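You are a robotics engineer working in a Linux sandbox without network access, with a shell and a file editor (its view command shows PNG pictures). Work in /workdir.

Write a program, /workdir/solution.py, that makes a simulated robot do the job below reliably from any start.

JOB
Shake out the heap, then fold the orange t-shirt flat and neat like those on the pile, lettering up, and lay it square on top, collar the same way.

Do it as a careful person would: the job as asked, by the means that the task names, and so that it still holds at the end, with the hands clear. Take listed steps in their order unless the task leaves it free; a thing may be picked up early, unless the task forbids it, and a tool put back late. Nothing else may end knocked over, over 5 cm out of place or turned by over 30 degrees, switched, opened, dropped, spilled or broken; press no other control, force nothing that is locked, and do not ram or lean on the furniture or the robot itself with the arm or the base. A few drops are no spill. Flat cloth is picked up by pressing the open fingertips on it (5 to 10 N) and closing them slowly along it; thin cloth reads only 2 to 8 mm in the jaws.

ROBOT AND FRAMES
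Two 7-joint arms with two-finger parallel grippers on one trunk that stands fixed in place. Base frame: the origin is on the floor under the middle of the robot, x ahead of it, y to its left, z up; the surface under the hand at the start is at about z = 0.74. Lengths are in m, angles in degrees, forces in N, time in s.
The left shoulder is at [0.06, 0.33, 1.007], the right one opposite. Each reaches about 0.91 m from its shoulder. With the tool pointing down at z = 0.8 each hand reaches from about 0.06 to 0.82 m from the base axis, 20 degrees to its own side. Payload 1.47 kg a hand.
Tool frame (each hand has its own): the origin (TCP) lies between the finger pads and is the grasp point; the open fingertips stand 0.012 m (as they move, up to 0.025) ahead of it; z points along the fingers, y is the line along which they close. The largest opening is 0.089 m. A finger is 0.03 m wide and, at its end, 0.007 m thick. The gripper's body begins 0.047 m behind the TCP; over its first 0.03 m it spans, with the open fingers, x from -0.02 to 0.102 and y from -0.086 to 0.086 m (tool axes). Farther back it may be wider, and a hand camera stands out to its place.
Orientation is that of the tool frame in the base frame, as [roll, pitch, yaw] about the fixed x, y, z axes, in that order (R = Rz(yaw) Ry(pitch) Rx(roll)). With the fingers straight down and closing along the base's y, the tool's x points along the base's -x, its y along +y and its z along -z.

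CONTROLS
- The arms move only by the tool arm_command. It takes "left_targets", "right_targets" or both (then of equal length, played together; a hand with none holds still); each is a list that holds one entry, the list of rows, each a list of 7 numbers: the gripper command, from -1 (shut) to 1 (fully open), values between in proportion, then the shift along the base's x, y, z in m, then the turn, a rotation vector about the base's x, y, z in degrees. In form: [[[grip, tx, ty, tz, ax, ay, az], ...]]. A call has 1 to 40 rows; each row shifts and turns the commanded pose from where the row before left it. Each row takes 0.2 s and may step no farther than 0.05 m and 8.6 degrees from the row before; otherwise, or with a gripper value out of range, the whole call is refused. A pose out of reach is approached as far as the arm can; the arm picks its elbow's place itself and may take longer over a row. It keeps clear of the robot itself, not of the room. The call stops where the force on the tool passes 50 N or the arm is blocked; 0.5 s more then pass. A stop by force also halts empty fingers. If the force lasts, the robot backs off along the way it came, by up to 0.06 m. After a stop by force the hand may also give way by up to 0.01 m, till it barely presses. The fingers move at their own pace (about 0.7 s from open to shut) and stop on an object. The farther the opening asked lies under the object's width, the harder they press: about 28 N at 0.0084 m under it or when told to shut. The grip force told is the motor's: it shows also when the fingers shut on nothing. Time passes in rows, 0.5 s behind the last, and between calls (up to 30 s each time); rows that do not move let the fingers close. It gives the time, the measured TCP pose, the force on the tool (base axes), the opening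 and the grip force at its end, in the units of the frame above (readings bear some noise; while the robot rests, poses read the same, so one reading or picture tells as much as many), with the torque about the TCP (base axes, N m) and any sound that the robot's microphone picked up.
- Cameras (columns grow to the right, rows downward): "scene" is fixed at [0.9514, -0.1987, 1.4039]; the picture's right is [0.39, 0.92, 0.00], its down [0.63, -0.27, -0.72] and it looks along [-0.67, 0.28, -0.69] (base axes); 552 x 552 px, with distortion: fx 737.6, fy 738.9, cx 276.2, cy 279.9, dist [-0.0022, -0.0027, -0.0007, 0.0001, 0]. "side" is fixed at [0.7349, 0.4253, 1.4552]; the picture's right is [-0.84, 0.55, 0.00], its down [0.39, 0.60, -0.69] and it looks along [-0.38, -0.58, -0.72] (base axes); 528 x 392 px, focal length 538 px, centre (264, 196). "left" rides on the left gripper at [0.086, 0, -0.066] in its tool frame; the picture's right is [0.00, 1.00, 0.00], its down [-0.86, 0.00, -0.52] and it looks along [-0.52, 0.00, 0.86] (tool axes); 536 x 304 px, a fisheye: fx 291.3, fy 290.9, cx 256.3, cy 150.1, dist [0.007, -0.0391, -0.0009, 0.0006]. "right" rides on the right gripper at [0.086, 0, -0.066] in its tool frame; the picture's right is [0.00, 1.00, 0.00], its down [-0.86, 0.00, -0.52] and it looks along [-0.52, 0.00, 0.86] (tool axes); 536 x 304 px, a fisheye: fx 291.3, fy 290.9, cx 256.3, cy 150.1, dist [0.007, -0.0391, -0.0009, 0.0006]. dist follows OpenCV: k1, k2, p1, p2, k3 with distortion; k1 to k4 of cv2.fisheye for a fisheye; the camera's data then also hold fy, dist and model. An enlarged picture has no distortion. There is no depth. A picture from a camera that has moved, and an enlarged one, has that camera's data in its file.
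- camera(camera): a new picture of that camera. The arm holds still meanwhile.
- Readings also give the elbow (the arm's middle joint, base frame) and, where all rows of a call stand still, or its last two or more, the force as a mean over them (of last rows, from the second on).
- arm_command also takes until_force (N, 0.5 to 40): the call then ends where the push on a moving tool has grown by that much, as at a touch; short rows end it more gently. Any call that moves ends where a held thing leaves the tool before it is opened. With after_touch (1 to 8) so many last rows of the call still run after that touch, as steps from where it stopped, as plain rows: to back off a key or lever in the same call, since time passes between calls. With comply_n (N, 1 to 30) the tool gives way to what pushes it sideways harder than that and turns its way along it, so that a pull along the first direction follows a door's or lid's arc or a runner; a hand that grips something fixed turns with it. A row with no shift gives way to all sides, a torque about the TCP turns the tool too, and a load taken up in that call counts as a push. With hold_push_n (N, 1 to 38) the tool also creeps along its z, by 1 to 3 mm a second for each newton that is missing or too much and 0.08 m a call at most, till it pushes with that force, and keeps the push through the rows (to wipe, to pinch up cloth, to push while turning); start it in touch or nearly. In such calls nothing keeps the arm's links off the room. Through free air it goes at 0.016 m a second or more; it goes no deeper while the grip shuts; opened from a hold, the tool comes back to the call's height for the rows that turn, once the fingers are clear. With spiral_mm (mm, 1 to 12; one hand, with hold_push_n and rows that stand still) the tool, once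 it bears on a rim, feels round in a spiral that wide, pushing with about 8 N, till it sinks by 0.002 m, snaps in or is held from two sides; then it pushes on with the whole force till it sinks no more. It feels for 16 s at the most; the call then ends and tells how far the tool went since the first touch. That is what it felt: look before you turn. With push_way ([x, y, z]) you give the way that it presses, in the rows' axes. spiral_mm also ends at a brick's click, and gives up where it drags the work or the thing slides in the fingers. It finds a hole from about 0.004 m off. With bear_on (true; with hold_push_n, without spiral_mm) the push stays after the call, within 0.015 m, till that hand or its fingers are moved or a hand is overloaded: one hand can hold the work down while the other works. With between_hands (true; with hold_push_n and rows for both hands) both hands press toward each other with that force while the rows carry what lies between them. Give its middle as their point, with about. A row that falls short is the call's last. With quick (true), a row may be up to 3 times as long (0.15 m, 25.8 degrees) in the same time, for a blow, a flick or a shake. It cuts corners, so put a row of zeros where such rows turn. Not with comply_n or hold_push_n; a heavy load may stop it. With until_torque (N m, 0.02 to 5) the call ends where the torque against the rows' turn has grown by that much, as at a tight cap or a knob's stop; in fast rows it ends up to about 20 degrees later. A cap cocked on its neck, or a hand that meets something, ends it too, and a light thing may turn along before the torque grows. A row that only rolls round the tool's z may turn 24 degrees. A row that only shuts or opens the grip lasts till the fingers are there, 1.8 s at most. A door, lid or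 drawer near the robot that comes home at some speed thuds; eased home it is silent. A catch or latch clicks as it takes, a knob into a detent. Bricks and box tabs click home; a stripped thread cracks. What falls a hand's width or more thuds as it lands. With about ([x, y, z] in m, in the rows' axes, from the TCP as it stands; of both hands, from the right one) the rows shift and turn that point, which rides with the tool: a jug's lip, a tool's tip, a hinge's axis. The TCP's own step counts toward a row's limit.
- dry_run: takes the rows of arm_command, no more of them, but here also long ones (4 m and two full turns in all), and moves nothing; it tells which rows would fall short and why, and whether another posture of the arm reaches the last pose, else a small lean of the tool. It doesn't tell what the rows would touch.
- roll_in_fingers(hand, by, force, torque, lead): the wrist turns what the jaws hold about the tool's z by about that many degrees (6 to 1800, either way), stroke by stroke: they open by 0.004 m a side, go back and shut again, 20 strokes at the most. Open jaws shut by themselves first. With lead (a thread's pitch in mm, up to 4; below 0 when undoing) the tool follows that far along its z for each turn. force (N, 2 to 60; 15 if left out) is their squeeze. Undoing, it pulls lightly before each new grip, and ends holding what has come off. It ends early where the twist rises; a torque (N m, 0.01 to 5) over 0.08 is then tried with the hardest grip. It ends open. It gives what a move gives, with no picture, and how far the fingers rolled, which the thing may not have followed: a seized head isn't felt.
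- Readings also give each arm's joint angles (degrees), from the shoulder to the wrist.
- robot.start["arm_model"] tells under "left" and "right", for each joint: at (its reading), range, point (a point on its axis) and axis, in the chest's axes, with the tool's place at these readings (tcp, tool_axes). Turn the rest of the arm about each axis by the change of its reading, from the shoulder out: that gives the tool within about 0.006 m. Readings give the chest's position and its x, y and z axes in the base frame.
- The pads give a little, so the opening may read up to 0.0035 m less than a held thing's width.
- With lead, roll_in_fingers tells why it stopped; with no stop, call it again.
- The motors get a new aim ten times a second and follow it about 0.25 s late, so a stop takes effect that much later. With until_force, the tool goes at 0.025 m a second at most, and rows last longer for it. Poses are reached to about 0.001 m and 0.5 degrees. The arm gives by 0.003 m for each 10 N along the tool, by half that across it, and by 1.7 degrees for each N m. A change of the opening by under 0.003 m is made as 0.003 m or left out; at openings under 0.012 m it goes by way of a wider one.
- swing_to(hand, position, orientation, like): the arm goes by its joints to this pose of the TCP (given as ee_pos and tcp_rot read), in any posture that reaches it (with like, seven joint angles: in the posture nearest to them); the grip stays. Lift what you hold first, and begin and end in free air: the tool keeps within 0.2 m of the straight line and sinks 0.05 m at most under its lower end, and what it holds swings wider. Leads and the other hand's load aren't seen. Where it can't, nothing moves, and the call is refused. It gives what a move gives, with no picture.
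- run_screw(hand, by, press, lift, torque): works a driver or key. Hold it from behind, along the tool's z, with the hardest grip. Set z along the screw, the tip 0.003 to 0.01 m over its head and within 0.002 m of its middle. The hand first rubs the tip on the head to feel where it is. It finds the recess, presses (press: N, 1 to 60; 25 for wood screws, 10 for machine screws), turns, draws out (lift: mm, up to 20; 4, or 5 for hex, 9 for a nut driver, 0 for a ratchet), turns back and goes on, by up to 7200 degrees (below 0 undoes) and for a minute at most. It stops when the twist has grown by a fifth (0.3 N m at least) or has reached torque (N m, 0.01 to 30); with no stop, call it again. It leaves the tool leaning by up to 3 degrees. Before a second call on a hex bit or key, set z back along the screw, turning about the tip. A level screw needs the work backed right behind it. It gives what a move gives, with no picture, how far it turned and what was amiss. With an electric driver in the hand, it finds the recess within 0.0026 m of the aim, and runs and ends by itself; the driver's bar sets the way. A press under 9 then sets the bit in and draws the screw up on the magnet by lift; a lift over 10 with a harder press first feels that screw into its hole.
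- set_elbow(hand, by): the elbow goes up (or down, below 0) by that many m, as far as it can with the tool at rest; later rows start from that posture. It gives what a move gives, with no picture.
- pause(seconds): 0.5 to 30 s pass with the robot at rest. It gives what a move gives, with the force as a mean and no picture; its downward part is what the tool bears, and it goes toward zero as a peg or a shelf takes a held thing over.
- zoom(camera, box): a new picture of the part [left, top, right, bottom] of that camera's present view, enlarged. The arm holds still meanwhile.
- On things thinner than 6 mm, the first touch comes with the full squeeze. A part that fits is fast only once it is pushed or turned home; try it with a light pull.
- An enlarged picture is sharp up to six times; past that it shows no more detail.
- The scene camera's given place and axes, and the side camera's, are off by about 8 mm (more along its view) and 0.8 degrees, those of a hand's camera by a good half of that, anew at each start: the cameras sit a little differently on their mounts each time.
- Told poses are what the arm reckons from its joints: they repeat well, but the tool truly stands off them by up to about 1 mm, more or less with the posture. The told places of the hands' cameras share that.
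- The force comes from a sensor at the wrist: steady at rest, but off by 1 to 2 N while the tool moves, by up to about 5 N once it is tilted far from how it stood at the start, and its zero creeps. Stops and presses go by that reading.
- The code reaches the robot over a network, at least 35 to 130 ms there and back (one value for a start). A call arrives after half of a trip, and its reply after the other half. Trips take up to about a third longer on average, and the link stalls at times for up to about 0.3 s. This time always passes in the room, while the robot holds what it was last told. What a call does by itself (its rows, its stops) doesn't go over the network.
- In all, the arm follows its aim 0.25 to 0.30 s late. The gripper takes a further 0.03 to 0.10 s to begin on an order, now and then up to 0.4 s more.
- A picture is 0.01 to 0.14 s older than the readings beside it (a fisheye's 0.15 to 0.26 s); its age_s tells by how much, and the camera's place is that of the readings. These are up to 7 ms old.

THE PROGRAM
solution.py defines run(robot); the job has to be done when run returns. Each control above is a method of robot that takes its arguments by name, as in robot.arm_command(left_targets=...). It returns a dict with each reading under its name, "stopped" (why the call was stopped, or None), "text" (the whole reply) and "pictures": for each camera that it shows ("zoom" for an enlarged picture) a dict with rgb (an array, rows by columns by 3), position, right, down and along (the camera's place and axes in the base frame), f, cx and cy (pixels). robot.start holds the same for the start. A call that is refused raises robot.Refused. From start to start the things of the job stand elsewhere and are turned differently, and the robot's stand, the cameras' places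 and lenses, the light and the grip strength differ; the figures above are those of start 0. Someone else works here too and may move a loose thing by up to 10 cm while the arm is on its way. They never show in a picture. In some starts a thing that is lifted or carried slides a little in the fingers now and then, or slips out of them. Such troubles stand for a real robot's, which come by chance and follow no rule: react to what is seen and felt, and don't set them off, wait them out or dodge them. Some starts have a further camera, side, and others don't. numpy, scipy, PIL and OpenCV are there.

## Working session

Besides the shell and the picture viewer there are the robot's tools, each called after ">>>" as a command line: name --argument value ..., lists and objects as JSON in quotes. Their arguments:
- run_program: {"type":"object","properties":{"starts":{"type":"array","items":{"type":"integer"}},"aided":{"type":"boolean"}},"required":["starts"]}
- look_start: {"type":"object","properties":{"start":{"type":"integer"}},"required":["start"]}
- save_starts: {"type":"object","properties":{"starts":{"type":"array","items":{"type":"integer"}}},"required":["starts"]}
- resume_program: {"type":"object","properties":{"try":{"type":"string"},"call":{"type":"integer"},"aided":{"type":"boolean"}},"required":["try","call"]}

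Start 0 reads:
clock: 0.0
left_ee_pos: [0.4076, 0.2199, 1.0379]
left_tcp_rot: [180.0, 0.0, -179.9]
left_wrist_force: [0.0, 0.0, 0.0]
left_ft_torque: [0.0, 0.0, 0.0]
left_width: 0.0888
left_grasp_force: 0.1
left_joint angles: [74.9, -34.1, -44.6, 126.0, -23.5, 80.6, -140.1]
left_elbow: [0.061, 0.468, 1.271]
right_ee_pos: [0.4422, -0.1373, 1.0331]
right_tcp_rot: [180.0, 0.0, -180.0]
right_wrist_force: [0.0, 0.0, 0.0]
right_ft_torque: [0.0, 0.0, 0.0]
right_width: 0.0888
right_grasp_force: 0.1
right_joint angles: [83.3, -16.4, -50.3, 116.4, -13.0, 74.6, -142.3]
right_elbow: [0.094, -0.3851, 1.2979]
chest position: [0.0001, 0.0, 1.0069]
chest axes: [[1.0, 0.0004, 0.0], [-0.0004, 1.0, 0.0], [0.0, 0.0, 1.0]]
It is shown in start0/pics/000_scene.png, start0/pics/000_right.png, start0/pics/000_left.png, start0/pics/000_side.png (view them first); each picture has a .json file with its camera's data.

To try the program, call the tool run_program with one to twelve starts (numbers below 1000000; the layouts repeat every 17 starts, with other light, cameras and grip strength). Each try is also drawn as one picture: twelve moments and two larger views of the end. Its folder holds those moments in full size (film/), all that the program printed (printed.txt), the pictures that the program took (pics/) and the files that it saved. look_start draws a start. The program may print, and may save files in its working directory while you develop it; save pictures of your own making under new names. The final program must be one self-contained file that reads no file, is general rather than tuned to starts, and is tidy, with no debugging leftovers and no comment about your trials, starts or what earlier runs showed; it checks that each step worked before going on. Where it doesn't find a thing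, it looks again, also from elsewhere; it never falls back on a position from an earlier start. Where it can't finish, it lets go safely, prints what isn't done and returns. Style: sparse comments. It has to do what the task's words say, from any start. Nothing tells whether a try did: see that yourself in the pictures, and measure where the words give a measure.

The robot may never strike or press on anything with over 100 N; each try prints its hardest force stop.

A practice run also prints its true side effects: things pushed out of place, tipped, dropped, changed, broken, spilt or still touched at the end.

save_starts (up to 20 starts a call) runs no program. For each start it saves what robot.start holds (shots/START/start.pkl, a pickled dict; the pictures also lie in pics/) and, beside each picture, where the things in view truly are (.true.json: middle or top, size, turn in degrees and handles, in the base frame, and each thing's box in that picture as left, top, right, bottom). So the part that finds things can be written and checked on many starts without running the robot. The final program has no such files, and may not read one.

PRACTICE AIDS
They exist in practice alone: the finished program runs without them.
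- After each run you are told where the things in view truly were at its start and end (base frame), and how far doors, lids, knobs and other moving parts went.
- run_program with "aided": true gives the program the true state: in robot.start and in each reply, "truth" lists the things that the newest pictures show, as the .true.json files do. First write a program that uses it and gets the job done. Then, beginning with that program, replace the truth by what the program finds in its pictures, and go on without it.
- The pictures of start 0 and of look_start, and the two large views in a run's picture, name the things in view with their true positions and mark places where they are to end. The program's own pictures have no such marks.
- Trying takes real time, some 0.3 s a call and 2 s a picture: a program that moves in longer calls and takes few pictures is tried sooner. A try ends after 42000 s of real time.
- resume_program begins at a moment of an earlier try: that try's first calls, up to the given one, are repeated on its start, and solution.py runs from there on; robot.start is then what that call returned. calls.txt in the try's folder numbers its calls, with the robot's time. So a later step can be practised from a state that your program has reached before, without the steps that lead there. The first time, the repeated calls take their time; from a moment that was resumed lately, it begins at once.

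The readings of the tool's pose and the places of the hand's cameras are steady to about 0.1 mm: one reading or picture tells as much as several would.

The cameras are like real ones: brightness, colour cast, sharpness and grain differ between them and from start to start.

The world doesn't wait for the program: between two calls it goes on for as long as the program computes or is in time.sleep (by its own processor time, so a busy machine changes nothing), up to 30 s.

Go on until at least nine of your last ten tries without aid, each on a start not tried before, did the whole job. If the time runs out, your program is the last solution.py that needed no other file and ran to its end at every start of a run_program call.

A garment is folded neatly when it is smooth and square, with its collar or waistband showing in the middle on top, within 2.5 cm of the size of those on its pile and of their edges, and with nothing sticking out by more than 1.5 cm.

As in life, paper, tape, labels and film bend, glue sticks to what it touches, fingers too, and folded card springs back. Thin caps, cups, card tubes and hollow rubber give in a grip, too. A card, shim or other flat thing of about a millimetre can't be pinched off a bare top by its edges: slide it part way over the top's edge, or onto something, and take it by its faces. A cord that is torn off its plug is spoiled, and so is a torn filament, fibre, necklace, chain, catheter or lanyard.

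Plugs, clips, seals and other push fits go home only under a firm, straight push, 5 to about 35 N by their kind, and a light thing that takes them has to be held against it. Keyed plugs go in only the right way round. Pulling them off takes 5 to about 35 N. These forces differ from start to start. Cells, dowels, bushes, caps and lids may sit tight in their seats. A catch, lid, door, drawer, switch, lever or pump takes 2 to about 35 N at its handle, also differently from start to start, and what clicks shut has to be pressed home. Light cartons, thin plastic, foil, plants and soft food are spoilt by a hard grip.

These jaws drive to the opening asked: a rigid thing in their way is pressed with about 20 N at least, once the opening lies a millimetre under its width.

```bash
cd /workdir; ls -laR . | head -50; cat start0/pics/*.json; nproc; free -g; python3 -V; pip list 2>/dev/null
```

```text
.:
total 16
drwxr-xr-x  4 agent agent 4096 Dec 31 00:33 .
drwxr-xr-x 22 root  root  4096 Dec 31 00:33 ..
drwxr-xr-x  2 agent agent 4096 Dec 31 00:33 pics
drwxr-xr-x  3 agent agent 4096 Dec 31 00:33 start0

./pics:
total 8
drwxr-xr-x 2 agent agent 4096 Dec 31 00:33 .
drwxr-xr-x 4 agent agent 4096 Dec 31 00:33 ..

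./start0:
total 12
drwxr-xr-x 3 agent agent 4096 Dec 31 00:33 .
drwxr-xr-x 4 agent agent 4096 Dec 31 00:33 ..
drwxr-xr-x 2 agent agent 4096 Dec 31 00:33 pics

./start0/pics:
total 1100
drwxr-xr-x 2 agent agent   4096 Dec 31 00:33 .
drwxr-xr-x 3 agent agent   4096 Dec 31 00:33 ..
-rw-r--r-- 1 agent agent    271 Jan  1  1970 000_left.json
-rw-r--r-- 1 agent agent 181699 Jan  1  1970 000_left.png
-rw-r--r-- 1 agent agent    270 Jan  1  1970 000_right.json
-rw-r--r-- 1 agent agent 218051 Jan  1  1970 000_right.png
-rw-r--r-- 1 agent agent    278 Jan  1  1970 000_scene.json
-rw-r--r-- 1 agent agent 375929 Jan  1  1970 000_scene.png
-rw-r--r-- 1 agent agent    198 Jan  1  1970 000_side.json
-rw-r--r-- 1 agent agent 319121 Jan  1  1970 000_side.png
{"position": [0.3211, 0.2199, 1.1036], "right": [-0.0018, 1.0, 0.0023], "down": [0.8565, 0.0003, 0.5161], "along": [0.5161, 0.0029, -0.8565], "f": 291.3, "cx": 256.3, "cy": 150.1, "fy": 290.9, "dist": [0.007, -0.0391, -0.0009, 0.0006], "model": "fisheye", "age_s": 0.193}{"position": [0.3556, -0.137, 1.0986], "right": [-0.0007, 1.0, 0.0023], "down": [0.8565, -0.0006, 0.5161], "along": [0.5161, 0.0023, -0.8565], "f": 291.3, "cx": 256.3, "cy": 150.1, "fy": 290.9, "dist": [0.007, -0.0391, -0.0009, 0.0006], "model": "fisheye", "age_s": 0.2}{"position": [0.9514, -0.1987, 1.4039], "right": [0.3913, 0.9202, 0.0], "down": [0.6344, -0.2698, -0.7244], "along": [-0.6667, 0.2835, -0.6893], "f": 737.6, "cx": 276.2, "cy": 279.9, "fy": 738.9, "dist": [-0.0022, -0.0027, -0.0007, 0.0001, 0], "model": "radial", "age_s": 0.029}{"position": [0.7349, 0.4253, 1.4552], "right": [-0.8383, 0.5452, 0.0], "down": [0.3929, 0.6042, -0.6933], "along": [-0.3779, -0.5812, -0.7207], "f": 538.5, "cx": 264.0, "cy": 196.0, "age_s": 0.031}2
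               total        used        free      shared  buff/cache   available
Mem:               3           0           3           0           0           3
Swap:              0           0           0
Python 3.13.15
```

View /workdir/start0/pics/000_scene.png

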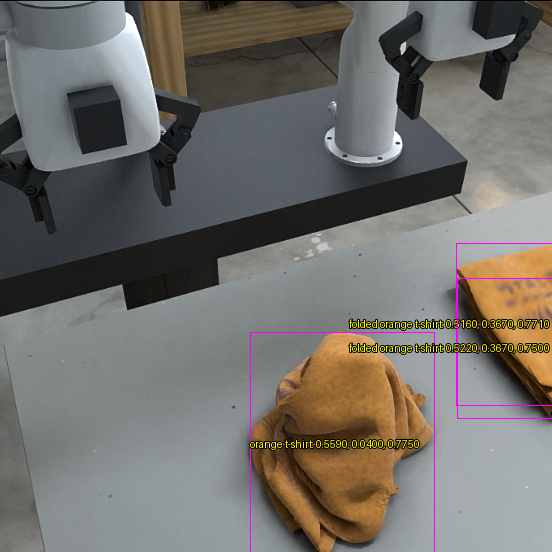

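View /workdir/start0/pics/000_side.png

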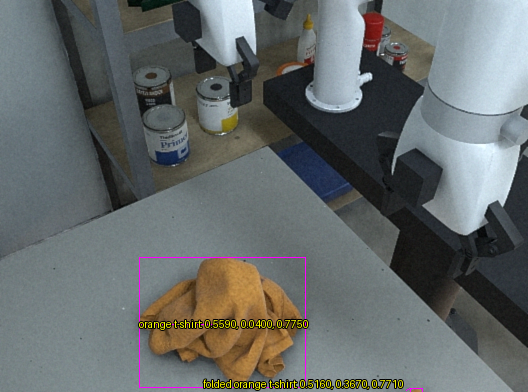

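View /workdir/start0/pics/000_left.png

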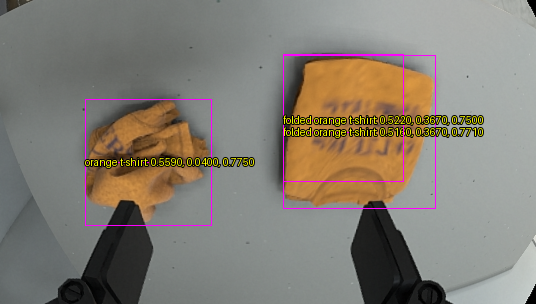

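View /workdir/start0/pics/000_right.png

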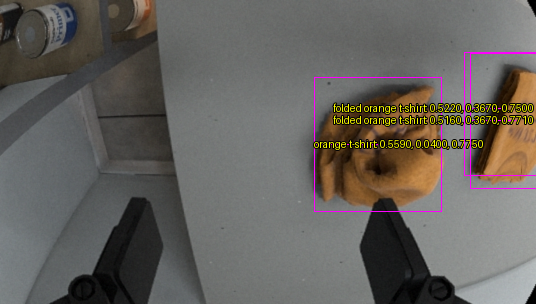

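>>> save_starts --starts '[0,1,2,3,4,5,6,7,8,9,10,11,12,13,14,15,16]'

```text
shots/0: start.pkl, pics/000_scene.true.json, pics/000_right.true.json, pics/000_left.true.json, pics/000_side.true.json
shots/1: start.pkl, pics/000_scene.true.json, pics/000_right.true.json, pics/000_left.true.json, pics/000_side.true.json
shots/2: start.pkl, pics/000_scene.true.json, pics/000_right.true.json, pics/000_left.true.json, pics/000_side.true.json
shots/3: start.pkl, pics/000_scene.true.json, pics/000_right.true.json, pics/000_left.true.json, pics/000_side.true.json
shots/4: start.pkl, pics/000_scene.true.json, pics/000_right.true.json, pics/000_left.true.json, pics/000_side.true.json
shots/5: start.pkl, pics/000_scene.true.json, pics/000_right.true.json, pics/000_left.true.json, pics/000_side.true.json
shots/6: start.pkl, pics/000_scene.true.json, pics/000_right.true.json, pics/000_left.true.json, pics/000_side.true.json
shots/7: start.pkl, pics/000_scene.true.json, pics/000_right.true.json, pics/000_left.true.json, pics/000_side.true.json
shots/8: start.pkl, pics/000_scene.true.json, pics/000_right.true.json, pics/000_left.true.json, pics/000_side.true.json
shots/9: start.pkl, pics/000_scene.true.json, pics/000_right.true.json, pics/000_left.true.json, pics/000_side.true.json
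shots/10: start.pkl, pics/000_scene.true.json, pics/000_right.true.json, pics/000_left.true.json, pics/000_side.true.json
shots/11: start.pkl, pics/000_scene.true.json, pics/000_right.true.json, pics/000_left.true.json, pics/000_side.true.json
shots/12: start.pkl, pics/000_scene.true.json, pics/000_right.true.json, pics/000_left.true.json, pics/000_side.true.json
shots/13: start.pkl, pics/000_scene.true.json, pics/000_right.true.json, pics/000_left.true.json, pics/000_side.true.json
shots/14: start.pkl, pics/000_scene.true.json, pics/000_right.true.json, pics/000_left.true.json, pics/000_side.true.json
shots/15: start.pkl, pics/000_scene.true.json, pics/000_right.true.json, pics/000_left.true.json, pics/000_side.true.json
shots/16: start.pkl, pics/000_scene.true.json, pics/000_right.true.json, pics/000_left.true.json, pics/000_side.true.json
```

```bash
cd /workdir; python3 - <<'E'
import importlib.metadata as m
print(sorted((d.metadata['Name'],d.version) for d in m.distributions()))
import pickle
s=pickle.load(open('shots/0/start.pkl','rb'))
for k,v in s.items():
    if k=='pictures':
        for c,p in v.items(): print(c,{a:(b.shape if a=='rgb' else b) for a,b in p.items()})
    else: print(k,v)
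E
cat shots/0/pics/000_left.true.json; ls shots/0/pics
```

```text
[('PyOpenGL', '3.1.10'), ('absl-py', '2.2.2'), ('etils', '1.12.0'), ('fsspec', '2024.12.0'), ('glfw', '2.10.0'), ('importlib_resources', '6.4.4'), ('mujoco', '3.10.0'), ('numpy', '2.3.5'), ('opencv-python-headless', '4.12.0.88'), ('pillow', '12.3.0'), ('scipy', '1.16.1'), ('typing_extensions', '4.15.0'), ('zipp', '3.21.0')]
stopped None
text clock: 0.0
left_ee_pos: [0.4076, 0.2199, 1.0379]
left_tcp_rot: [180.0, 0.0, -179.9]
left_wrist_force: [0.0, 0.0, 0.0]
left_ft_torque: [0.0, 0.0, 0.0]
left_width: 0.0888
left_grasp_force: 0.1
left_joint angles: [74.9, -34.1, -44.6, 126.0, -23.5, 80.6, -140.1]
left_elbow: [0.061, 0.468, 1.271]
right_ee_pos: [0.4422, -0.1373, 1.0331]
right_tcp_rot: [180.0, 0.0, -180.0]
right_wrist_force: [0.0, 0.0, 0.0]
right_ft_torque: [0.0, 0.0, 0.0]
right_width: 0.0888
right_grasp_force: 0.1
right_joint angles: [83.3, -16.4, -50.3, 116.4, -13.0, 74.6, -142.3]
right_elbow: [0.094, -0.3851, 1.2979]
chest position: [0.0001, 0.0, 1.0069]
chest axes: [[1.0, 0.0004, 0.0], [-0.0004, 1.0, 0.0], [0.0, 0.0, 1.0]]
clock 0.0
left_ee_pos [0.4076, 0.2199, 1.0379]
left_tcp_rot [180.0, 0.0, -179.9]
left_wrist_force [0.0, 0.0, 0.0]
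left_ft_torque [0.0, 0.0, 0.0]
left_width 0.0888
left_grasp_force 0.1
left_joint angles [74.9, -34.1, -44.6, 126.0, -23.5, 80.6, -140.1]
left_elbow [0.061, 0.468, 1.271]
right_ee_pos [0.4422, -0.1373, 1.0331]
right_tcp_rot [180.0, 0.0, -180.0]
right_wrist_force [0.0, 0.0, 0.0]
right_ft_torque [0.0, 0.0, 0.0]
right_width 0.0888
right_grasp_force 0.1
right_joint angles [83.3, -16.4, -50.3, 116.4, -13.0, 74.6, -142.3]
right_elbow [0.094, -0.3851, 1.2979]
chest position [0.0001, 0.0, 1.0069]
chest axes [[1.0, 0.0004, 0.0], [-0.0004, 1.0, 0.0], [0.0, 0.0, 1.0]]
scene {'position': array([ 0.9514, -0.1987,  1.4039]), 'right': array([0.3913, 0.9202, 0.    ]), 'down': array([ 0.6344, -0.2698, -0.7244]), 'along': array([-0.6667,  0.2835, -0.6893]), 'f': 737.6, 'cx': 276.2, 'cy': 279.9, 'fy': 738.9, 'dist': array([-0.0022, -0.0027, -0.0007,  0.0001,  0.    ]), 'model': 'radial', 'age_s': 0.029, 'rgb': (552, 552, 3)}
right {'position': array([ 0.3556, -0.137 ,  1.0986]), 'right': array([-7.0e-04,  1.0e+00,  2.3e-03]), 'down': array([ 8.565e-01, -6.000e-04,  5.161e-01]), 'along': array([ 0.5161,  0.0023, -0.8565]), 'f': 291.3, 'cx': 256.3, 'cy': 150.1, 'fy': 290.9, 'dist': array([ 0.007 , -0.0391, -0.0009,  0.0006]), 'model': 'fisheye', 'age_s': 0.2, 'rgb': (304, 536, 3)}
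left {'position': array([0.3211, 0.2199, 1.1036]), 'right': array([-0.0018,  1.    ,  0.0023]), 'down': array([8.565e-01, 3.000e-04, 5.161e-01]), 'along': array([ 0.5161,  0.0029, -0.8565]), 'f': 291.3, 'cx': 256.3, 'cy': 150.1, 'fy': 290.9, 'dist': array([ 0.007 , -0.0391, -0.0009,  0.0006]), 'model': 'fisheye', 'age_s': 0.193, 'rgb': (304, 536, 3)}
side {'position': array([0.7349, 0.4253, 1.4552]), 'right': array([-0.8383,  0.5452,  0.    ]), 'down': array([ 0.3929,  0.6042, -0.6933]), 'along': array([-0.3779, -0.5812, -0.7207]), 'f': 538.5, 'cx': 264.0, 'cy': 196.0, 'age_s': 0.031, 'rgb': (392, 528, 3)}
arm_model {'left': {'at': [74.94, -34.13, -44.58, 126.02, -23.54, 80.58, -140.09], 'range': [[-175.0, 175.0], [-116.0, 118.0], [-175.0, 175.0], [-3.0, 181.0], [-175.0, 175.0], [-95.0, 178.0], [-175.0, 175.0]], 'point': [[0.06, 0.33, 0.0], [0.06, 0.33, 0.0], [0.0173, 0.4888, 0.2425], [0.0609, 0.4684, 0.2635], [0.3492, 0.2684, 0.2776], [0.3492, 0.2684, 0.2776], [0.4076, 0.2198, 0.1806]], 'axis': [[0.0, 0.0, -1.0], [0.9657, 0.2598, 0.0], [0.1458, -0.5418, -0.8277], [0.5369, 0.7461, -0.3938], [-0.7578, 0.6317, 0.1635], [0.6403, 0.7681, 0.0002], [-0.0003, 0.0, 1.0]], 'slides': [False, False, False, False, False, False, False], 'tcp': [0.4076, 0.2198, 0.0308], 'tool_axes': [[-1.0, -0.0016, -0.0003], [-0.0016, 1.0, 0.0], [0.0003, 0.0, -1.0]]}, 'right': {'at': [83.34, -16.4, -50.27, 116.4, -12.99, 74.62, -142.27], 'range': [[-175.0, 175.0], [-116.0, 118.0], [-175.0, 175.0], [-3.0, 181.0], [-175.0, 175.0], [-95.0, 178.0], [-175.0, 175.0]], 'point': [[0.06, -0.33, 0.0], [0.06, -0.33, 0.0], [0.0504, -0.4122, 0.2811], [0.0942, -0.3849, 0.2906], [0.3819, -0.1843, 0.2727], [0.3819, -0.1843, 0.2727], [0.442, -0.1377, 0.1757]], 'axis': [[0.0, 0.0, 1.0], [-0.9933, 0.1159, 0.0], [-0.0327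, -0.2805, 0.9593], [-0.5493, 0.8069, 0.2172], [0.7625, 0.5903, -0.2648], [-0.6121, 0.7908, 0.0004], [0.0, 0.0005, -1.0]], 'slides': [False, False, False, False, False, False, False], 'tcp': [0.442, -0.1376, 0.0259], 'tool_axes': [[-1.0, -0.0002, 0.0], [-0.0002, 1.0, 0.0005], [0.0, 0.0005, -1.0]]}}
{"time_s": 0.0, "things": [{"name": "orange t-shirt", "centre": [0.559, 0.04, 0.775], "corners": [[0.462, 0.106, 0.75], [0.521, -0.045, 0.75], [0.668, -0.027, 0.744], [0.587, 0.14, 0.746]], "top_z": 0.868, "own_corners": [[0.64, 0.036, 0.742], [0.564, 0.017, 0.741], [0.542, 0.138, 0.741], [0.62, -0.033, 0.743]], "lies_open": 0.17, "neck": [0.468, 0.093, 0.741], "box": [85, 99, 211, 225]}, {"name": "folded orange t-shirt", "centre": [0.516, 0.367, 0.771], "size": [0.215, 0.244, 0.021], "yaw": -92.0, "tilt": 0, "foot_top_z": [0.761, 0.781], "box": [283, 55, 435, 208]}, {"name": "folded orange t-shirt", "centre": [0.522, 0.367, 0.75], "size": [0.215, 0.244, 0.021], "yaw": -93.0, "tilt": 0, "foot_top_z": [0.738, 0.762], "box": [283, 54, 403, 181]}]}000_left.json
000_left.png
000_left.true.json
000_right.json
000_right.png
000_right.true.json
000_scene.json
000_scene.png
000_scene.true.json
000_side.json
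000_side.png
000_side.true.json
```

```bash
cd /workdir; python3 - <<'E'
import pickle, json, cv2, numpy as np, glob
for i in range(17):
    s=pickle.load(open(f'shots/{i}/start.pkl','rb'))
    print(i, s['left_ee_pos'], s['right_ee_pos'], s['left_tcp_rot'], s['chest position'], s['chest axes'][0], list(s['pictures']), s['pictures']['scene']['position'], s['pictures']['scene']['along'], s['pictures']['scene']['f'], s['pictures']['scene']['rgb'].shape, s['pictures']['left']['rgb'].shape, s['pictures']['left']['f'])
    th={}
    for f in glob.glob(f'shots/{i}/pics/*.true.json'):
        for t in json.load(open(f))['things']:
            t.pop('box',None); th[json.dumps(t)]=1
    for t in th: print('    ',t)
E
```

```text
0 [0.4076, 0.2199, 1.0379] [0.4422, -0.1373, 1.0331] [180.0, 0.0, -179.9] [0.0001, 0.0, 1.0069] [1.0, 0.0004, 0.0] ['scene', 'right', 'left', 'side'] [ 0.9514 -0.1987  1.4039] [-0.6667  0.2835 -0.6893] 737.6 (552, 552, 3) (304, 536, 3) 291.3
     {"name": "orange t-shirt", "centre": [0.559, 0.04, 0.775], "corners": [[0.462, 0.106, 0.75], [0.521, -0.045, 0.75], [0.668, -0.027, 0.744], [0.587, 0.14, 0.746]], "top_z": 0.868, "own_corners": [[0.64, 0.036, 0.742], [0.564, 0.017, 0.741], [0.542, 0.138, 0.741], [0.62, -0.033, 0.743]], "lies_open": 0.17, "neck": [0.468, 0.093, 0.741]}
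     {"name": "folded orange t-shirt", "centre": [0.516, 0.367, 0.771], "size": [0.215, 0.244, 0.021], "yaw": -92.0, "tilt": 0, "foot_top_z": [0.761, 0.781]}
     {"name": "folded orange t-shirt", "centre": [0.522, 0.367, 0.75], "size": [0.215, 0.244, 0.021], "yaw": -93.0, "tilt": 0, "foot_top_z": [0.738, 0.762]}
1 [0.4393, 0.1479, 1.0068] [0.4406, -0.1419, 1.0604] [179.9, 0.0, -179.9] [0.0001, -0.0, 1.0072] [1.0, 0.0, 0.0] ['scene', 'right', 'left', 'side'] [0.9382 0.013  1.4561] [-0.6385 -0.0184 -0.7694] 737.6 (552, 552, 3) (304, 536, 3) 291.3
     {"name": "orange t-shirt", "centre": [0.559, 0.04, 0.775], "corners": [[0.462, 0.106, 0.75], [0.521, -0.045, 0.75], [0.668, -0.028, 0.744], [0.587, 0.14, 0.746]], "top_z": 0.868, "own_corners": [[0.64, 0.035, 0.742], [0.564, 0.017, 0.741], [0.542, 0.138, 0.741], [0.62, -0.033, 0.743]], "lies_open": 0.17, "neck": [0.468, 0.093, 0.741]}
     {"name": "folded orange t-shirt", "centre": [0.512, 0.411, 0.771], "size": [0.215, 0.244, 0.021], "yaw": -84.0, "tilt": 0, "foot_top_z": [0.761, 0.781]}
     {"name": "folded orange t-shirt", "centre": [0.522, 0.418, 0.75], "size": [0.215, 0.244, 0.021], "yaw": -85.0, "tilt": 0, "foot_top_z": [0.738, 0.762]}
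2 [0.3688, 0.1325, 1.0948] [0.4394, -0.146, 1.0469] [-180.0, -0.1, -179.9] [0.0, 0.0002, 1.0068] [1.0, 0.0, 0.0] ['scene', 'right', 'left', 'side'] [ 0.7378 -0.3951  1.4639] [-0.3604  0.6185 -0.6983] 737.6 (552, 552, 3) (304, 536, 3) 291.3
     {"name": "orange t-shirt", "centre": [0.559, 0.04, 0.775], "corners": [[0.462, 0.106, 0.75], [0.521, -0.045, 0.75], [0.668, -0.028, 0.744], [0.587, 0.14, 0.746]], "top_z": 0.868, "own_corners": [[0.64, 0.035, 0.742], [0.564, 0.017, 0.741], [0.542, 0.138, 0.741], [0.62, -0.033, 0.743]], "lies_open": 0.17, "neck": [0.468, 0.093, 0.741]}
3 [0.4207, 0.1933, 1.0332] [0.4183, -0.1984, 1.0902] [180.0, 0.0, -180.0] [0.0, 0.0001, 1.0069] [1.0, 0.0, 0.0] ['scene', 'right', 'left', 'side'] [ 0.9686 -0.3151  1.3914] [-0.6818  0.3667 -0.6329] 737.6 (552, 552, 3) (304, 536, 3) 291.3
     {"name": "orange t-shirt", "centre": [0.559, 0.04, 0.775], "corners": [[0.462, 0.106, 0.75], [0.521, -0.045, 0.75], [0.668, -0.028, 0.744], [0.587, 0.14, 0.746]], "top_z": 0.868, "own_corners": [[0.64, 0.035, 0.742], [0.564, 0.017, 0.741], [0.542, 0.138, 0.741], [0.62, -0.033, 0.743]], "lies_open": 0.17, "neck": [0.468, 0.093, 0.741]}
     {"name": "folded orange t-shirt", "centre": [0.522, 0.354, 0.771], "size": [0.215, 0.244, 0.021], "yaw": -85.0, "tilt": 0, "foot_top_z": [0.761, 0.781]}
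     {"name": "folded orange t-shirt", "centre": [0.532, 0.36, 0.75], "size": [0.215, 0.244, 0.021], "yaw": -87.0, "tilt": 0, "foot_top_z": [0.738, 0.762]}
4 [0.4344, 0.1594, 1.0237] [0.4171, -0.1999, 1.0784] [-180.0, 0.0, -180.0] [-0.0001, -0.0001, 1.007] [1.0, 0.0, 0.0] ['scene', 'right', 'left', 'side'] [ 0.7912 -0.531   1.3172] [-0.4424  0.7303 -0.5205] 737.6 (552, 552, 3) (304, 536, 3) 291.3
     {"name": "orange t-shirt", "centre": [0.559, 0.04, 0.775], "corners": [[0.462, 0.106, 0.75], [0.521, -0.045, 0.75], [0.668, -0.028, 0.744], [0.587, 0.14, 0.746]], "top_z": 0.868, "own_corners": [[0.64, 0.035, 0.742], [0.564, 0.017, 0.741], [0.542, 0.138, 0.741], [0.62, -0.033, 0.743]], "lies_open": 0.17, "neck": [0.468, 0.093, 0.741]}
     {"name": "folded orange t-shirt", "centre": [0.494, 0.378, 0.771], "size": [0.215, 0.244, 0.021], "yaw": -68.0, "tilt": 0, "foot_top_z": [0.761, 0.781]}
     {"name": "folded orange t-shirt", "centre": [0.501, 0.383, 0.75], "size": [0.215, 0.244, 0.021], "yaw": -69.0, "tilt": 0, "foot_top_z": [0.738, 0.762]}
5 [0.4242, 0.1846, 1.0439] [0.3717, -0.1232, 1.1104] [-180.0, 0.0, -180.0] [0.0, 0.0001, 1.0069] [1.0, 0.0004, 0.0] ['scene', 'right', 'left', 'side'] [ 0.7278 -0.4384  1.4227] [-0.3666  0.6507 -0.665 ] 737.6 (552, 552, 3) (304, 536, 3) 291.3
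     {"name": "orange t-shirt", "centre": [0.559, 0.04, 0.775], "corners": [[0.462, 0.106, 0.75], [0.521, -0.045, 0.75], [0.668, -0.027, 0.744], [0.587, 0.14, 0.746]], "top_z": 0.868, "own_corners": [[0.64, 0.036, 0.742], [0.564, 0.017, 0.741], [0.542, 0.138, 0.741], [0.62, -0.033, 0.743]], "lies_open": 0.17, "neck": [0.468, 0.093, 0.741]}
     {"name": "folded orange t-shirt", "centre": [0.504, 0.374, 0.771], "size": [0.215, 0.244, 0.021], "yaw": -71.0, "tilt": 0, "foot_top_z": [0.761, 0.781]}
     {"name": "folded orange t-shirt", "centre": [0.511, 0.382, 0.75], "size": [0.215, 0.244, 0.021], "yaw": -73.0, "tilt": 0, "foot_top_z": [0.738, 0.762]}
6 [0.3807, 0.0936, 1.1074] [0.4289, -0.1739, 1.0246] [180.0, 0.0, -179.9] [-0.0, -0.0, 1.0069] [1.0, 0.0004, 0.0] ['scene', 'right', 'left', 'side'] [ 0.7964 -0.2631  1.4868] [-0.5399  0.3225 -0.7775] 737.6 (552, 552, 3) (304, 536, 3) 291.3
     {"name": "orange t-shirt", "centre": [0.527, 0.01, 0.775], "corners": [[0.418, 0.078, 0.744], [0.499, -0.09, 0.746], [0.625, -0.055, 0.75], [0.565, 0.095, 0.75]], "top_z": 0.867, "own_corners": [[0.446, 0.015, 0.742], [0.522, 0.033, 0.741], [0.544, -0.088, 0.741], [0.466, 0.083, 0.743]], "lies_open": 0.17, "neck": [0.618, -0.043, 0.741]}
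     {"name": "folded orange t-shirt", "centre": [0.451, 0.353, 0.771], "size": [0.215, 0.244, 0.021], "yaw": -116.0, "tilt": 0, "foot_top_z": [0.761, 0.781]}
     {"name": "folded orange t-shirt", "centre": [0.457, 0.356, 0.75], "size": [0.215, 0.244, 0.021], "yaw": -117.0, "tilt": 0, "foot_top_z": [0.738, 0.762]}
7 [0.4474, 0.1187, 1.0145] [0.4113, -0.2119, 1.0682] [180.0, 0.0, -180.0] [0.0, 0.0, 1.0071] [1.0, 0.0004, 0.0] ['scene', 'right', 'left', 'side'] [ 0.8491 -0.2092  1.4607] [-0.5973  0.213  -0.7732] 737.6 (552, 552, 3) (304, 536, 3) 291.3
     {"name": "orange t-shirt", "centre": [0.527, 0.01, 0.775], "corners": [[0.418, 0.078, 0.744], [0.499, -0.09, 0.746], [0.625, -0.055, 0.75], [0.565, 0.095, 0.75]], "top_z": 0.867, "own_corners": [[0.446, 0.015, 0.742], [0.522, 0.033, 0.741], [0.544, -0.088, 0.741], [0.466, 0.083, 0.743]], "lies_open": 0.17, "neck": [0.618, -0.043, 0.741]}
     {"name": "folded orange t-shirt", "centre": [0.437, 0.335, 0.771], "size": [0.215, 0.244, 0.021], "yaw": -89.0, "tilt": 0, "foot_top_z": [0.761, 0.781]}
     {"name": "folded orange t-shirt", "centre": [0.443, 0.337, 0.75], "size": [0.215, 0.244, 0.021], "yaw": -90.0, "tilt": 0, "foot_top_z": [0.738, 0.762]}
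8 [0.3779, 0.1029, 1.1138] [0.4183, -0.1971, 1.0498] [-180.0, 0.0, 180.0] [0.0, 0.0002, 1.007] [1.0, 0.0004, 0.0] ['scene', 'right', 'left', 'side'] [0.8786 0.2916 1.3779] [-0.6331 -0.4398 -0.637 ] 737.6 (552, 552, 3) (304, 536, 3) 291.3
     {"name": "orange t-shirt", "centre": [0.527, 0.01, 0.775], "corners": [[0.418, 0.078, 0.744], [0.499, -0.09, 0.746], [0.625, -0.055, 0.75], [0.565, 0.095, 0.75]], "top_z": 0.867, "own_corners": [[0.446, 0.015, 0.742], [0.522, 0.033, 0.741], [0.544, -0.088, 0.741], [0.466, 0.083, 0.743]], "lies_open": 0.17, "neck": [0.618, -0.043, 0.741]}
     {"name": "folded orange t-shirt", "centre": [0.39, 0.35, 0.771], "size": [0.215, 0.244, 0.021], "yaw": -93.0, "tilt": 0, "foot_top_z": [0.761, 0.781]}
     {"name": "folded orange t-shirt", "centre": [0.396, 0.349, 0.75], "size": [0.215, 0.244, 0.021], "yaw": -95.0, "tilt": 0, "foot_top_z": [0.738, 0.762]}
9 [0.4236, 0.1861, 1.0464] [0.4227, -0.1885, 1.0124] [-180.0, -0.1, -179.9] [-0.0002, 0.0001, 1.007] [1.0, 0.0004, 0.0] ['scene', 'right', 'left', 'side'] [0.8945 0.1632 1.4281] [-0.6637 -0.2102 -0.7179] 737.6 (552, 552, 3) (304, 536, 3) 291.3
     {"name": "orange t-shirt", "centre": [0.527, 0.01, 0.775], "corners": [[0.418, 0.078, 0.744], [0.499, -0.09, 0.746], [0.625, -0.055, 0.75], [0.565, 0.095, 0.75]], "top_z": 0.867, "own_corners": [[0.446, 0.015, 0.742], [0.522, 0.033, 0.741], [0.544, -0.088, 0.741], [0.466, 0.083, 0.743]], "lies_open": 0.17, "neck": [0.618, -0.043, 0.741]}
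     {"name": "folded orange t-shirt", "centre": [0.419, 0.319, 0.771], "size": [0.215, 0.244, 0.021], "yaw": -105.0, "tilt": 0, "foot_top_z": [0.761, 0.781]}
     {"name": "folded orange t-shirt", "centre": [0.426, 0.314, 0.75], "size": [0.215, 0.244, 0.021], "yaw": -106.0, "tilt": 0, "foot_top_z": [0.738, 0.762]}
10 [0.4164, 0.2024, 1.0518] [0.4116, -0.2113, 1.0264] [179.9, 0.2, 180.0] [0.0001, -0.0, 1.0069] [1.0, 0.0, 0.0] ['scene', 'right', 'left', 'side'] [0.8825 0.6101 1.7114] [-0.3969 -0.5768 -0.714 ] 737.6 (552, 552, 3) (304, 536, 3) 291.3
     {"name": "orange t-shirt", "centre": [0.559, 0.04, 0.775], "corners": [[0.462, 0.106, 0.75], [0.521, -0.045, 0.75], [0.668, -0.028, 0.744], [0.587, 0.14, 0.746]], "top_z": 0.868, "own_corners": [[0.64, 0.035, 0.742], [0.564, 0.017, 0.741], [0.542, 0.138, 0.741], [0.62, -0.033, 0.743]], "lies_open": 0.17, "neck": [0.468, 0.093, 0.741]}
     {"name": "folded orange t-shirt", "centre": [0.53, 0.368, 0.771], "size": [0.215, 0.244, 0.021], "yaw": -96.0, "tilt": 0, "foot_top_z": [0.761, 0.781]}
     {"name": "folded orange t-shirt", "centre": [0.536, 0.364, 0.75], "size": [0.215, 0.244, 0.021], "yaw": -97.0, "tilt": 0, "foot_top_z": [0.738, 0.762]}
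11 [0.4326, 0.163, 1.07] [0.4126, -0.2102, 1.0631] [-180.0, 0.1, 179.9] [0.0001, -0.0, 1.007] [1.0, 0.0004, 0.0] ['scene', 'right', 'left', 'side'] [ 0.8489 -0.3307  1.4042] [-0.6069  0.4078 -0.6821] 737.6 (552, 552, 3) (304, 536, 3) 291.3
     {"name": "orange t-shirt", "centre": [0.527, 0.01, 0.775], "corners": [[0.418, 0.078, 0.744], [0.499, -0.09, 0.746], [0.625, -0.055, 0.75], [0.565, 0.095, 0.75]], "top_z": 0.867, "own_corners": [[0.446, 0.015, 0.742], [0.522, 0.033, 0.741], [0.544, -0.088, 0.741], [0.466, 0.083, 0.743]], "lies_open": 0.17, "neck": [0.618, -0.043, 0.741]}
     {"name": "folded orange t-shirt", "centre": [0.435, 0.34, 0.771], "size": [0.215, 0.244, 0.021], "yaw": -78.0, "tilt": 0, "foot_top_z": [0.761, 0.781]}
     {"name": "folded orange t-shirt", "centre": [0.443, 0.349, 0.75], "size": [0.215, 0.244, 0.021], "yaw": -79.0, "tilt": 0, "foot_top_z": [0.738, 0.762]}
12 [0.3697, 0.1285, 1.079] [0.4364, -0.1536, 1.0445] [179.9, -0.1, -180.0] [0.0001, -0.0001, 1.0069] [1.0, 0.0, 0.0] ['scene', 'right', 'left', 'side'] [ 0.901  -0.447   1.2869] [-0.5976  0.6402 -0.4828] 737.6 (552, 552, 3) (304, 536, 3) 291.3
     {"name": "orange t-shirt", "centre": [0.559, 0.04, 0.775], "corners": [[0.462, 0.106, 0.75], [0.521, -0.045, 0.75], [0.668, -0.028, 0.744], [0.587, 0.14, 0.746]], "top_z": 0.868, "own_corners": [[0.64, 0.035, 0.742], [0.564, 0.017, 0.741], [0.542, 0.138, 0.741], [0.62, -0.033, 0.743]], "lies_open": 0.17, "neck": [0.468, 0.093, 0.741]}
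     {"name": "folded orange t-shirt", "centre": [0.456, 0.394, 0.771], "size": [0.215, 0.244, 0.021], "yaw": -95.0, "tilt": 0, "foot_top_z": [0.761, 0.781]}
     {"name": "folded orange t-shirt", "centre": [0.462, 0.391, 0.75], "size": [0.215, 0.244, 0.021], "yaw": -96.0, "tilt": 0, "foot_top_z": [0.738, 0.762]}
13 [0.3635, 0.1471, 1.1061] [0.4299, -0.1713, 1.0296] [179.9, 0.1, -179.9] [-0.0001, 0.0002, 1.007] [1.0, 0.0, 0.0] ['scene', 'right', 'left', 'side'] [0.8707 0.3047 1.4606] [-0.5584 -0.3731 -0.741 ] 737.6 (552, 552, 3) (304, 536, 3) 291.3
     {"name": "orange t-shirt", "centre": [0.558, 0.062, 0.777], "corners": [[0.461, 0.061, 0.806], [0.579, -0.062, 0.75], [0.665, 0.064, 0.743], [0.538, 0.161, 0.754]], "top_z": 0.859, "own_corners": [[0.546, 0.13, 0.742], [0.576, 0.085, 0.742], [0.568, -0.048, 0.741], [0.495, 0.076, 0.745]], "lies_open": 0.17, "neck": [0.551, 0.028, 0.798]}
     {"name": "folded orange t-shirt", "centre": [0.473, 0.382, 0.771], "size": [0.215, 0.244, 0.021], "yaw": -88.0, "tilt": 0, "foot_top_z": [0.761, 0.781]}
     {"name": "folded orange t-shirt", "centre": [0.481, 0.385, 0.75], "size": [0.215, 0.244, 0.021], "yaw": -89.0, "tilt": 0, "foot_top_z": [0.738, 0.762]}
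14 [0.3771, 0.1065, 1.0764] [0.4774, -0.2827, 1.0227] [179.9, 0.0, -179.9] [-0.0001, 0.0, 1.0071] [1.0, 0.0004, 0.0] ['scene', 'right', 'left', 'side'] [0.8053 0.3665 1.3484] [-0.5308 -0.5821 -0.616 ] 737.6 (552, 552, 3) (304, 536, 3) 291.3
     {"name": "orange t-shirt", "centre": [0.527, 0.01, 0.775], "corners": [[0.418, 0.078, 0.744], [0.499, -0.09, 0.746], [0.625, -0.055, 0.75], [0.565, 0.095, 0.75]], "top_z": 0.867, "own_corners": [[0.446, 0.015, 0.742], [0.522, 0.033, 0.741], [0.544, -0.088, 0.741], [0.466, 0.083, 0.743]], "lies_open": 0.17, "neck": [0.618, -0.043, 0.741]}
     {"name": "folded orange t-shirt", "centre": [0.428, 0.335, 0.771], "size": [0.215, 0.244, 0.021], "yaw": -94.0, "tilt": 0, "foot_top_z": [0.761, 0.781]}
     {"name": "folded orange t-shirt", "centre": [0.434, 0.333, 0.75], "size": [0.215, 0.244, 0.021], "yaw": -95.0, "tilt": 0, "foot_top_z": [0.738, 0.762]}
15 [0.4679, 0.2581, 1.0079] [0.3536, -0.168, 1.0937] [180.0, 0.0, -179.9] [-0.0001, -0.0001, 1.007] [1.0, 0.0004, 0.0] ['scene', 'right', 'left', 'side'] [ 0.8466 -0.4042  1.4186] [-0.5321  0.5236 -0.6653] 735.1 (552, 552, 3) (304, 536, 3) 291.3
     {"name": "orange t-shirt", "centre": [0.559, 0.04, 0.775], "corners": [[0.462, 0.106, 0.75], [0.521, -0.045, 0.75], [0.668, -0.027, 0.744], [0.587, 0.14, 0.746]], "top_z": 0.868, "own_corners": [[0.64, 0.036, 0.742], [0.564, 0.017, 0.741], [0.542, 0.138, 0.741], [0.62, -0.033, 0.743]], "lies_open": 0.17, "neck": [0.468, 0.093, 0.741]}
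     {"name": "folded orange t-shirt", "centre": [0.449, 0.393, 0.771], "size": [0.215, 0.244, 0.021], "yaw": -82.0, "tilt": 0, "foot_top_z": [0.761, 0.781]}
     {"name": "folded orange t-shirt", "centre": [0.458, 0.401, 0.75], "size": [0.215, 0.244, 0.021], "yaw": -84.0, "tilt": 0, "foot_top_z": [0.738, 0.762]}
16 [0.4335, 0.1604, 1.018] [0.3465, -0.1831, 1.1109] [180.0, 0.0, -179.9] [-0.0001, 0.0001, 1.0068] [1.0, 0.0004, 0.0] ['scene', 'right', 'left', 'side'] [ 0.8094 -0.4771  1.399 ] [-0.4815  0.613  -0.6264] 695.9 (552, 552, 3) (304, 536, 3) 291.3
     {"name": "orange t-shirt", "centre": [0.558, 0.062, 0.777], "corners": [[0.461, 0.061, 0.806], [0.579, -0.062, 0.75], [0.665, 0.064, 0.743], [0.538, 0.161, 0.754]], "top_z": 0.859, "own_corners": [[0.546, 0.13, 0.742], [0.576, 0.086, 0.742], [0.568, -0.047, 0.741], [0.495, 0.076, 0.745]], "lies_open": 0.17, "neck": [0.551, 0.028, 0.798]}
     {"name": "folded orange t-shirt", "centre": [0.464, 0.328, 0.771], "size": [0.215, 0.244, 0.021], "yaw": -98.0, "tilt": 0, "foot_top_z": [0.761, 0.781]}
     {"name": "folded orange t-shirt", "centre": [0.47, 0.322, 0.75], "size": [0.215, 0.244, 0.021], "yaw": -100.0, "tilt": 0, "foot_top_z": [0.738, 0.762]}
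```

```bash
cd /workdir; mkdir -p v; python3 - <<'E'
import pickle, json, cv2, numpy as np, glob
for cam,sz,n in (('scene',(330,330),6),('left',(480,272),4),('right',(480,272),4)):
    ims=[]
    for i in range(17):
        s=pickle.load(open(f'shots/{i}/start.pkl','rb'))
        im=cv2.resize(s['pictures'][cam]['rgb'][...,::-1],sz,interpolation=cv2.INTER_AREA)
        cv2.putText(im,str(i),(5,20),0,0.7,(0,255,0),2)
        ims.append(im)
    while len(ims)%n: ims.append(ims[0]*0)
    cv2.imwrite(f'v/all_{cam}.png',np.vstack([np.hstack(ims[k:k+n]) for k in range(0,len(ims),n)]))
E
```

```text
(no output)
```

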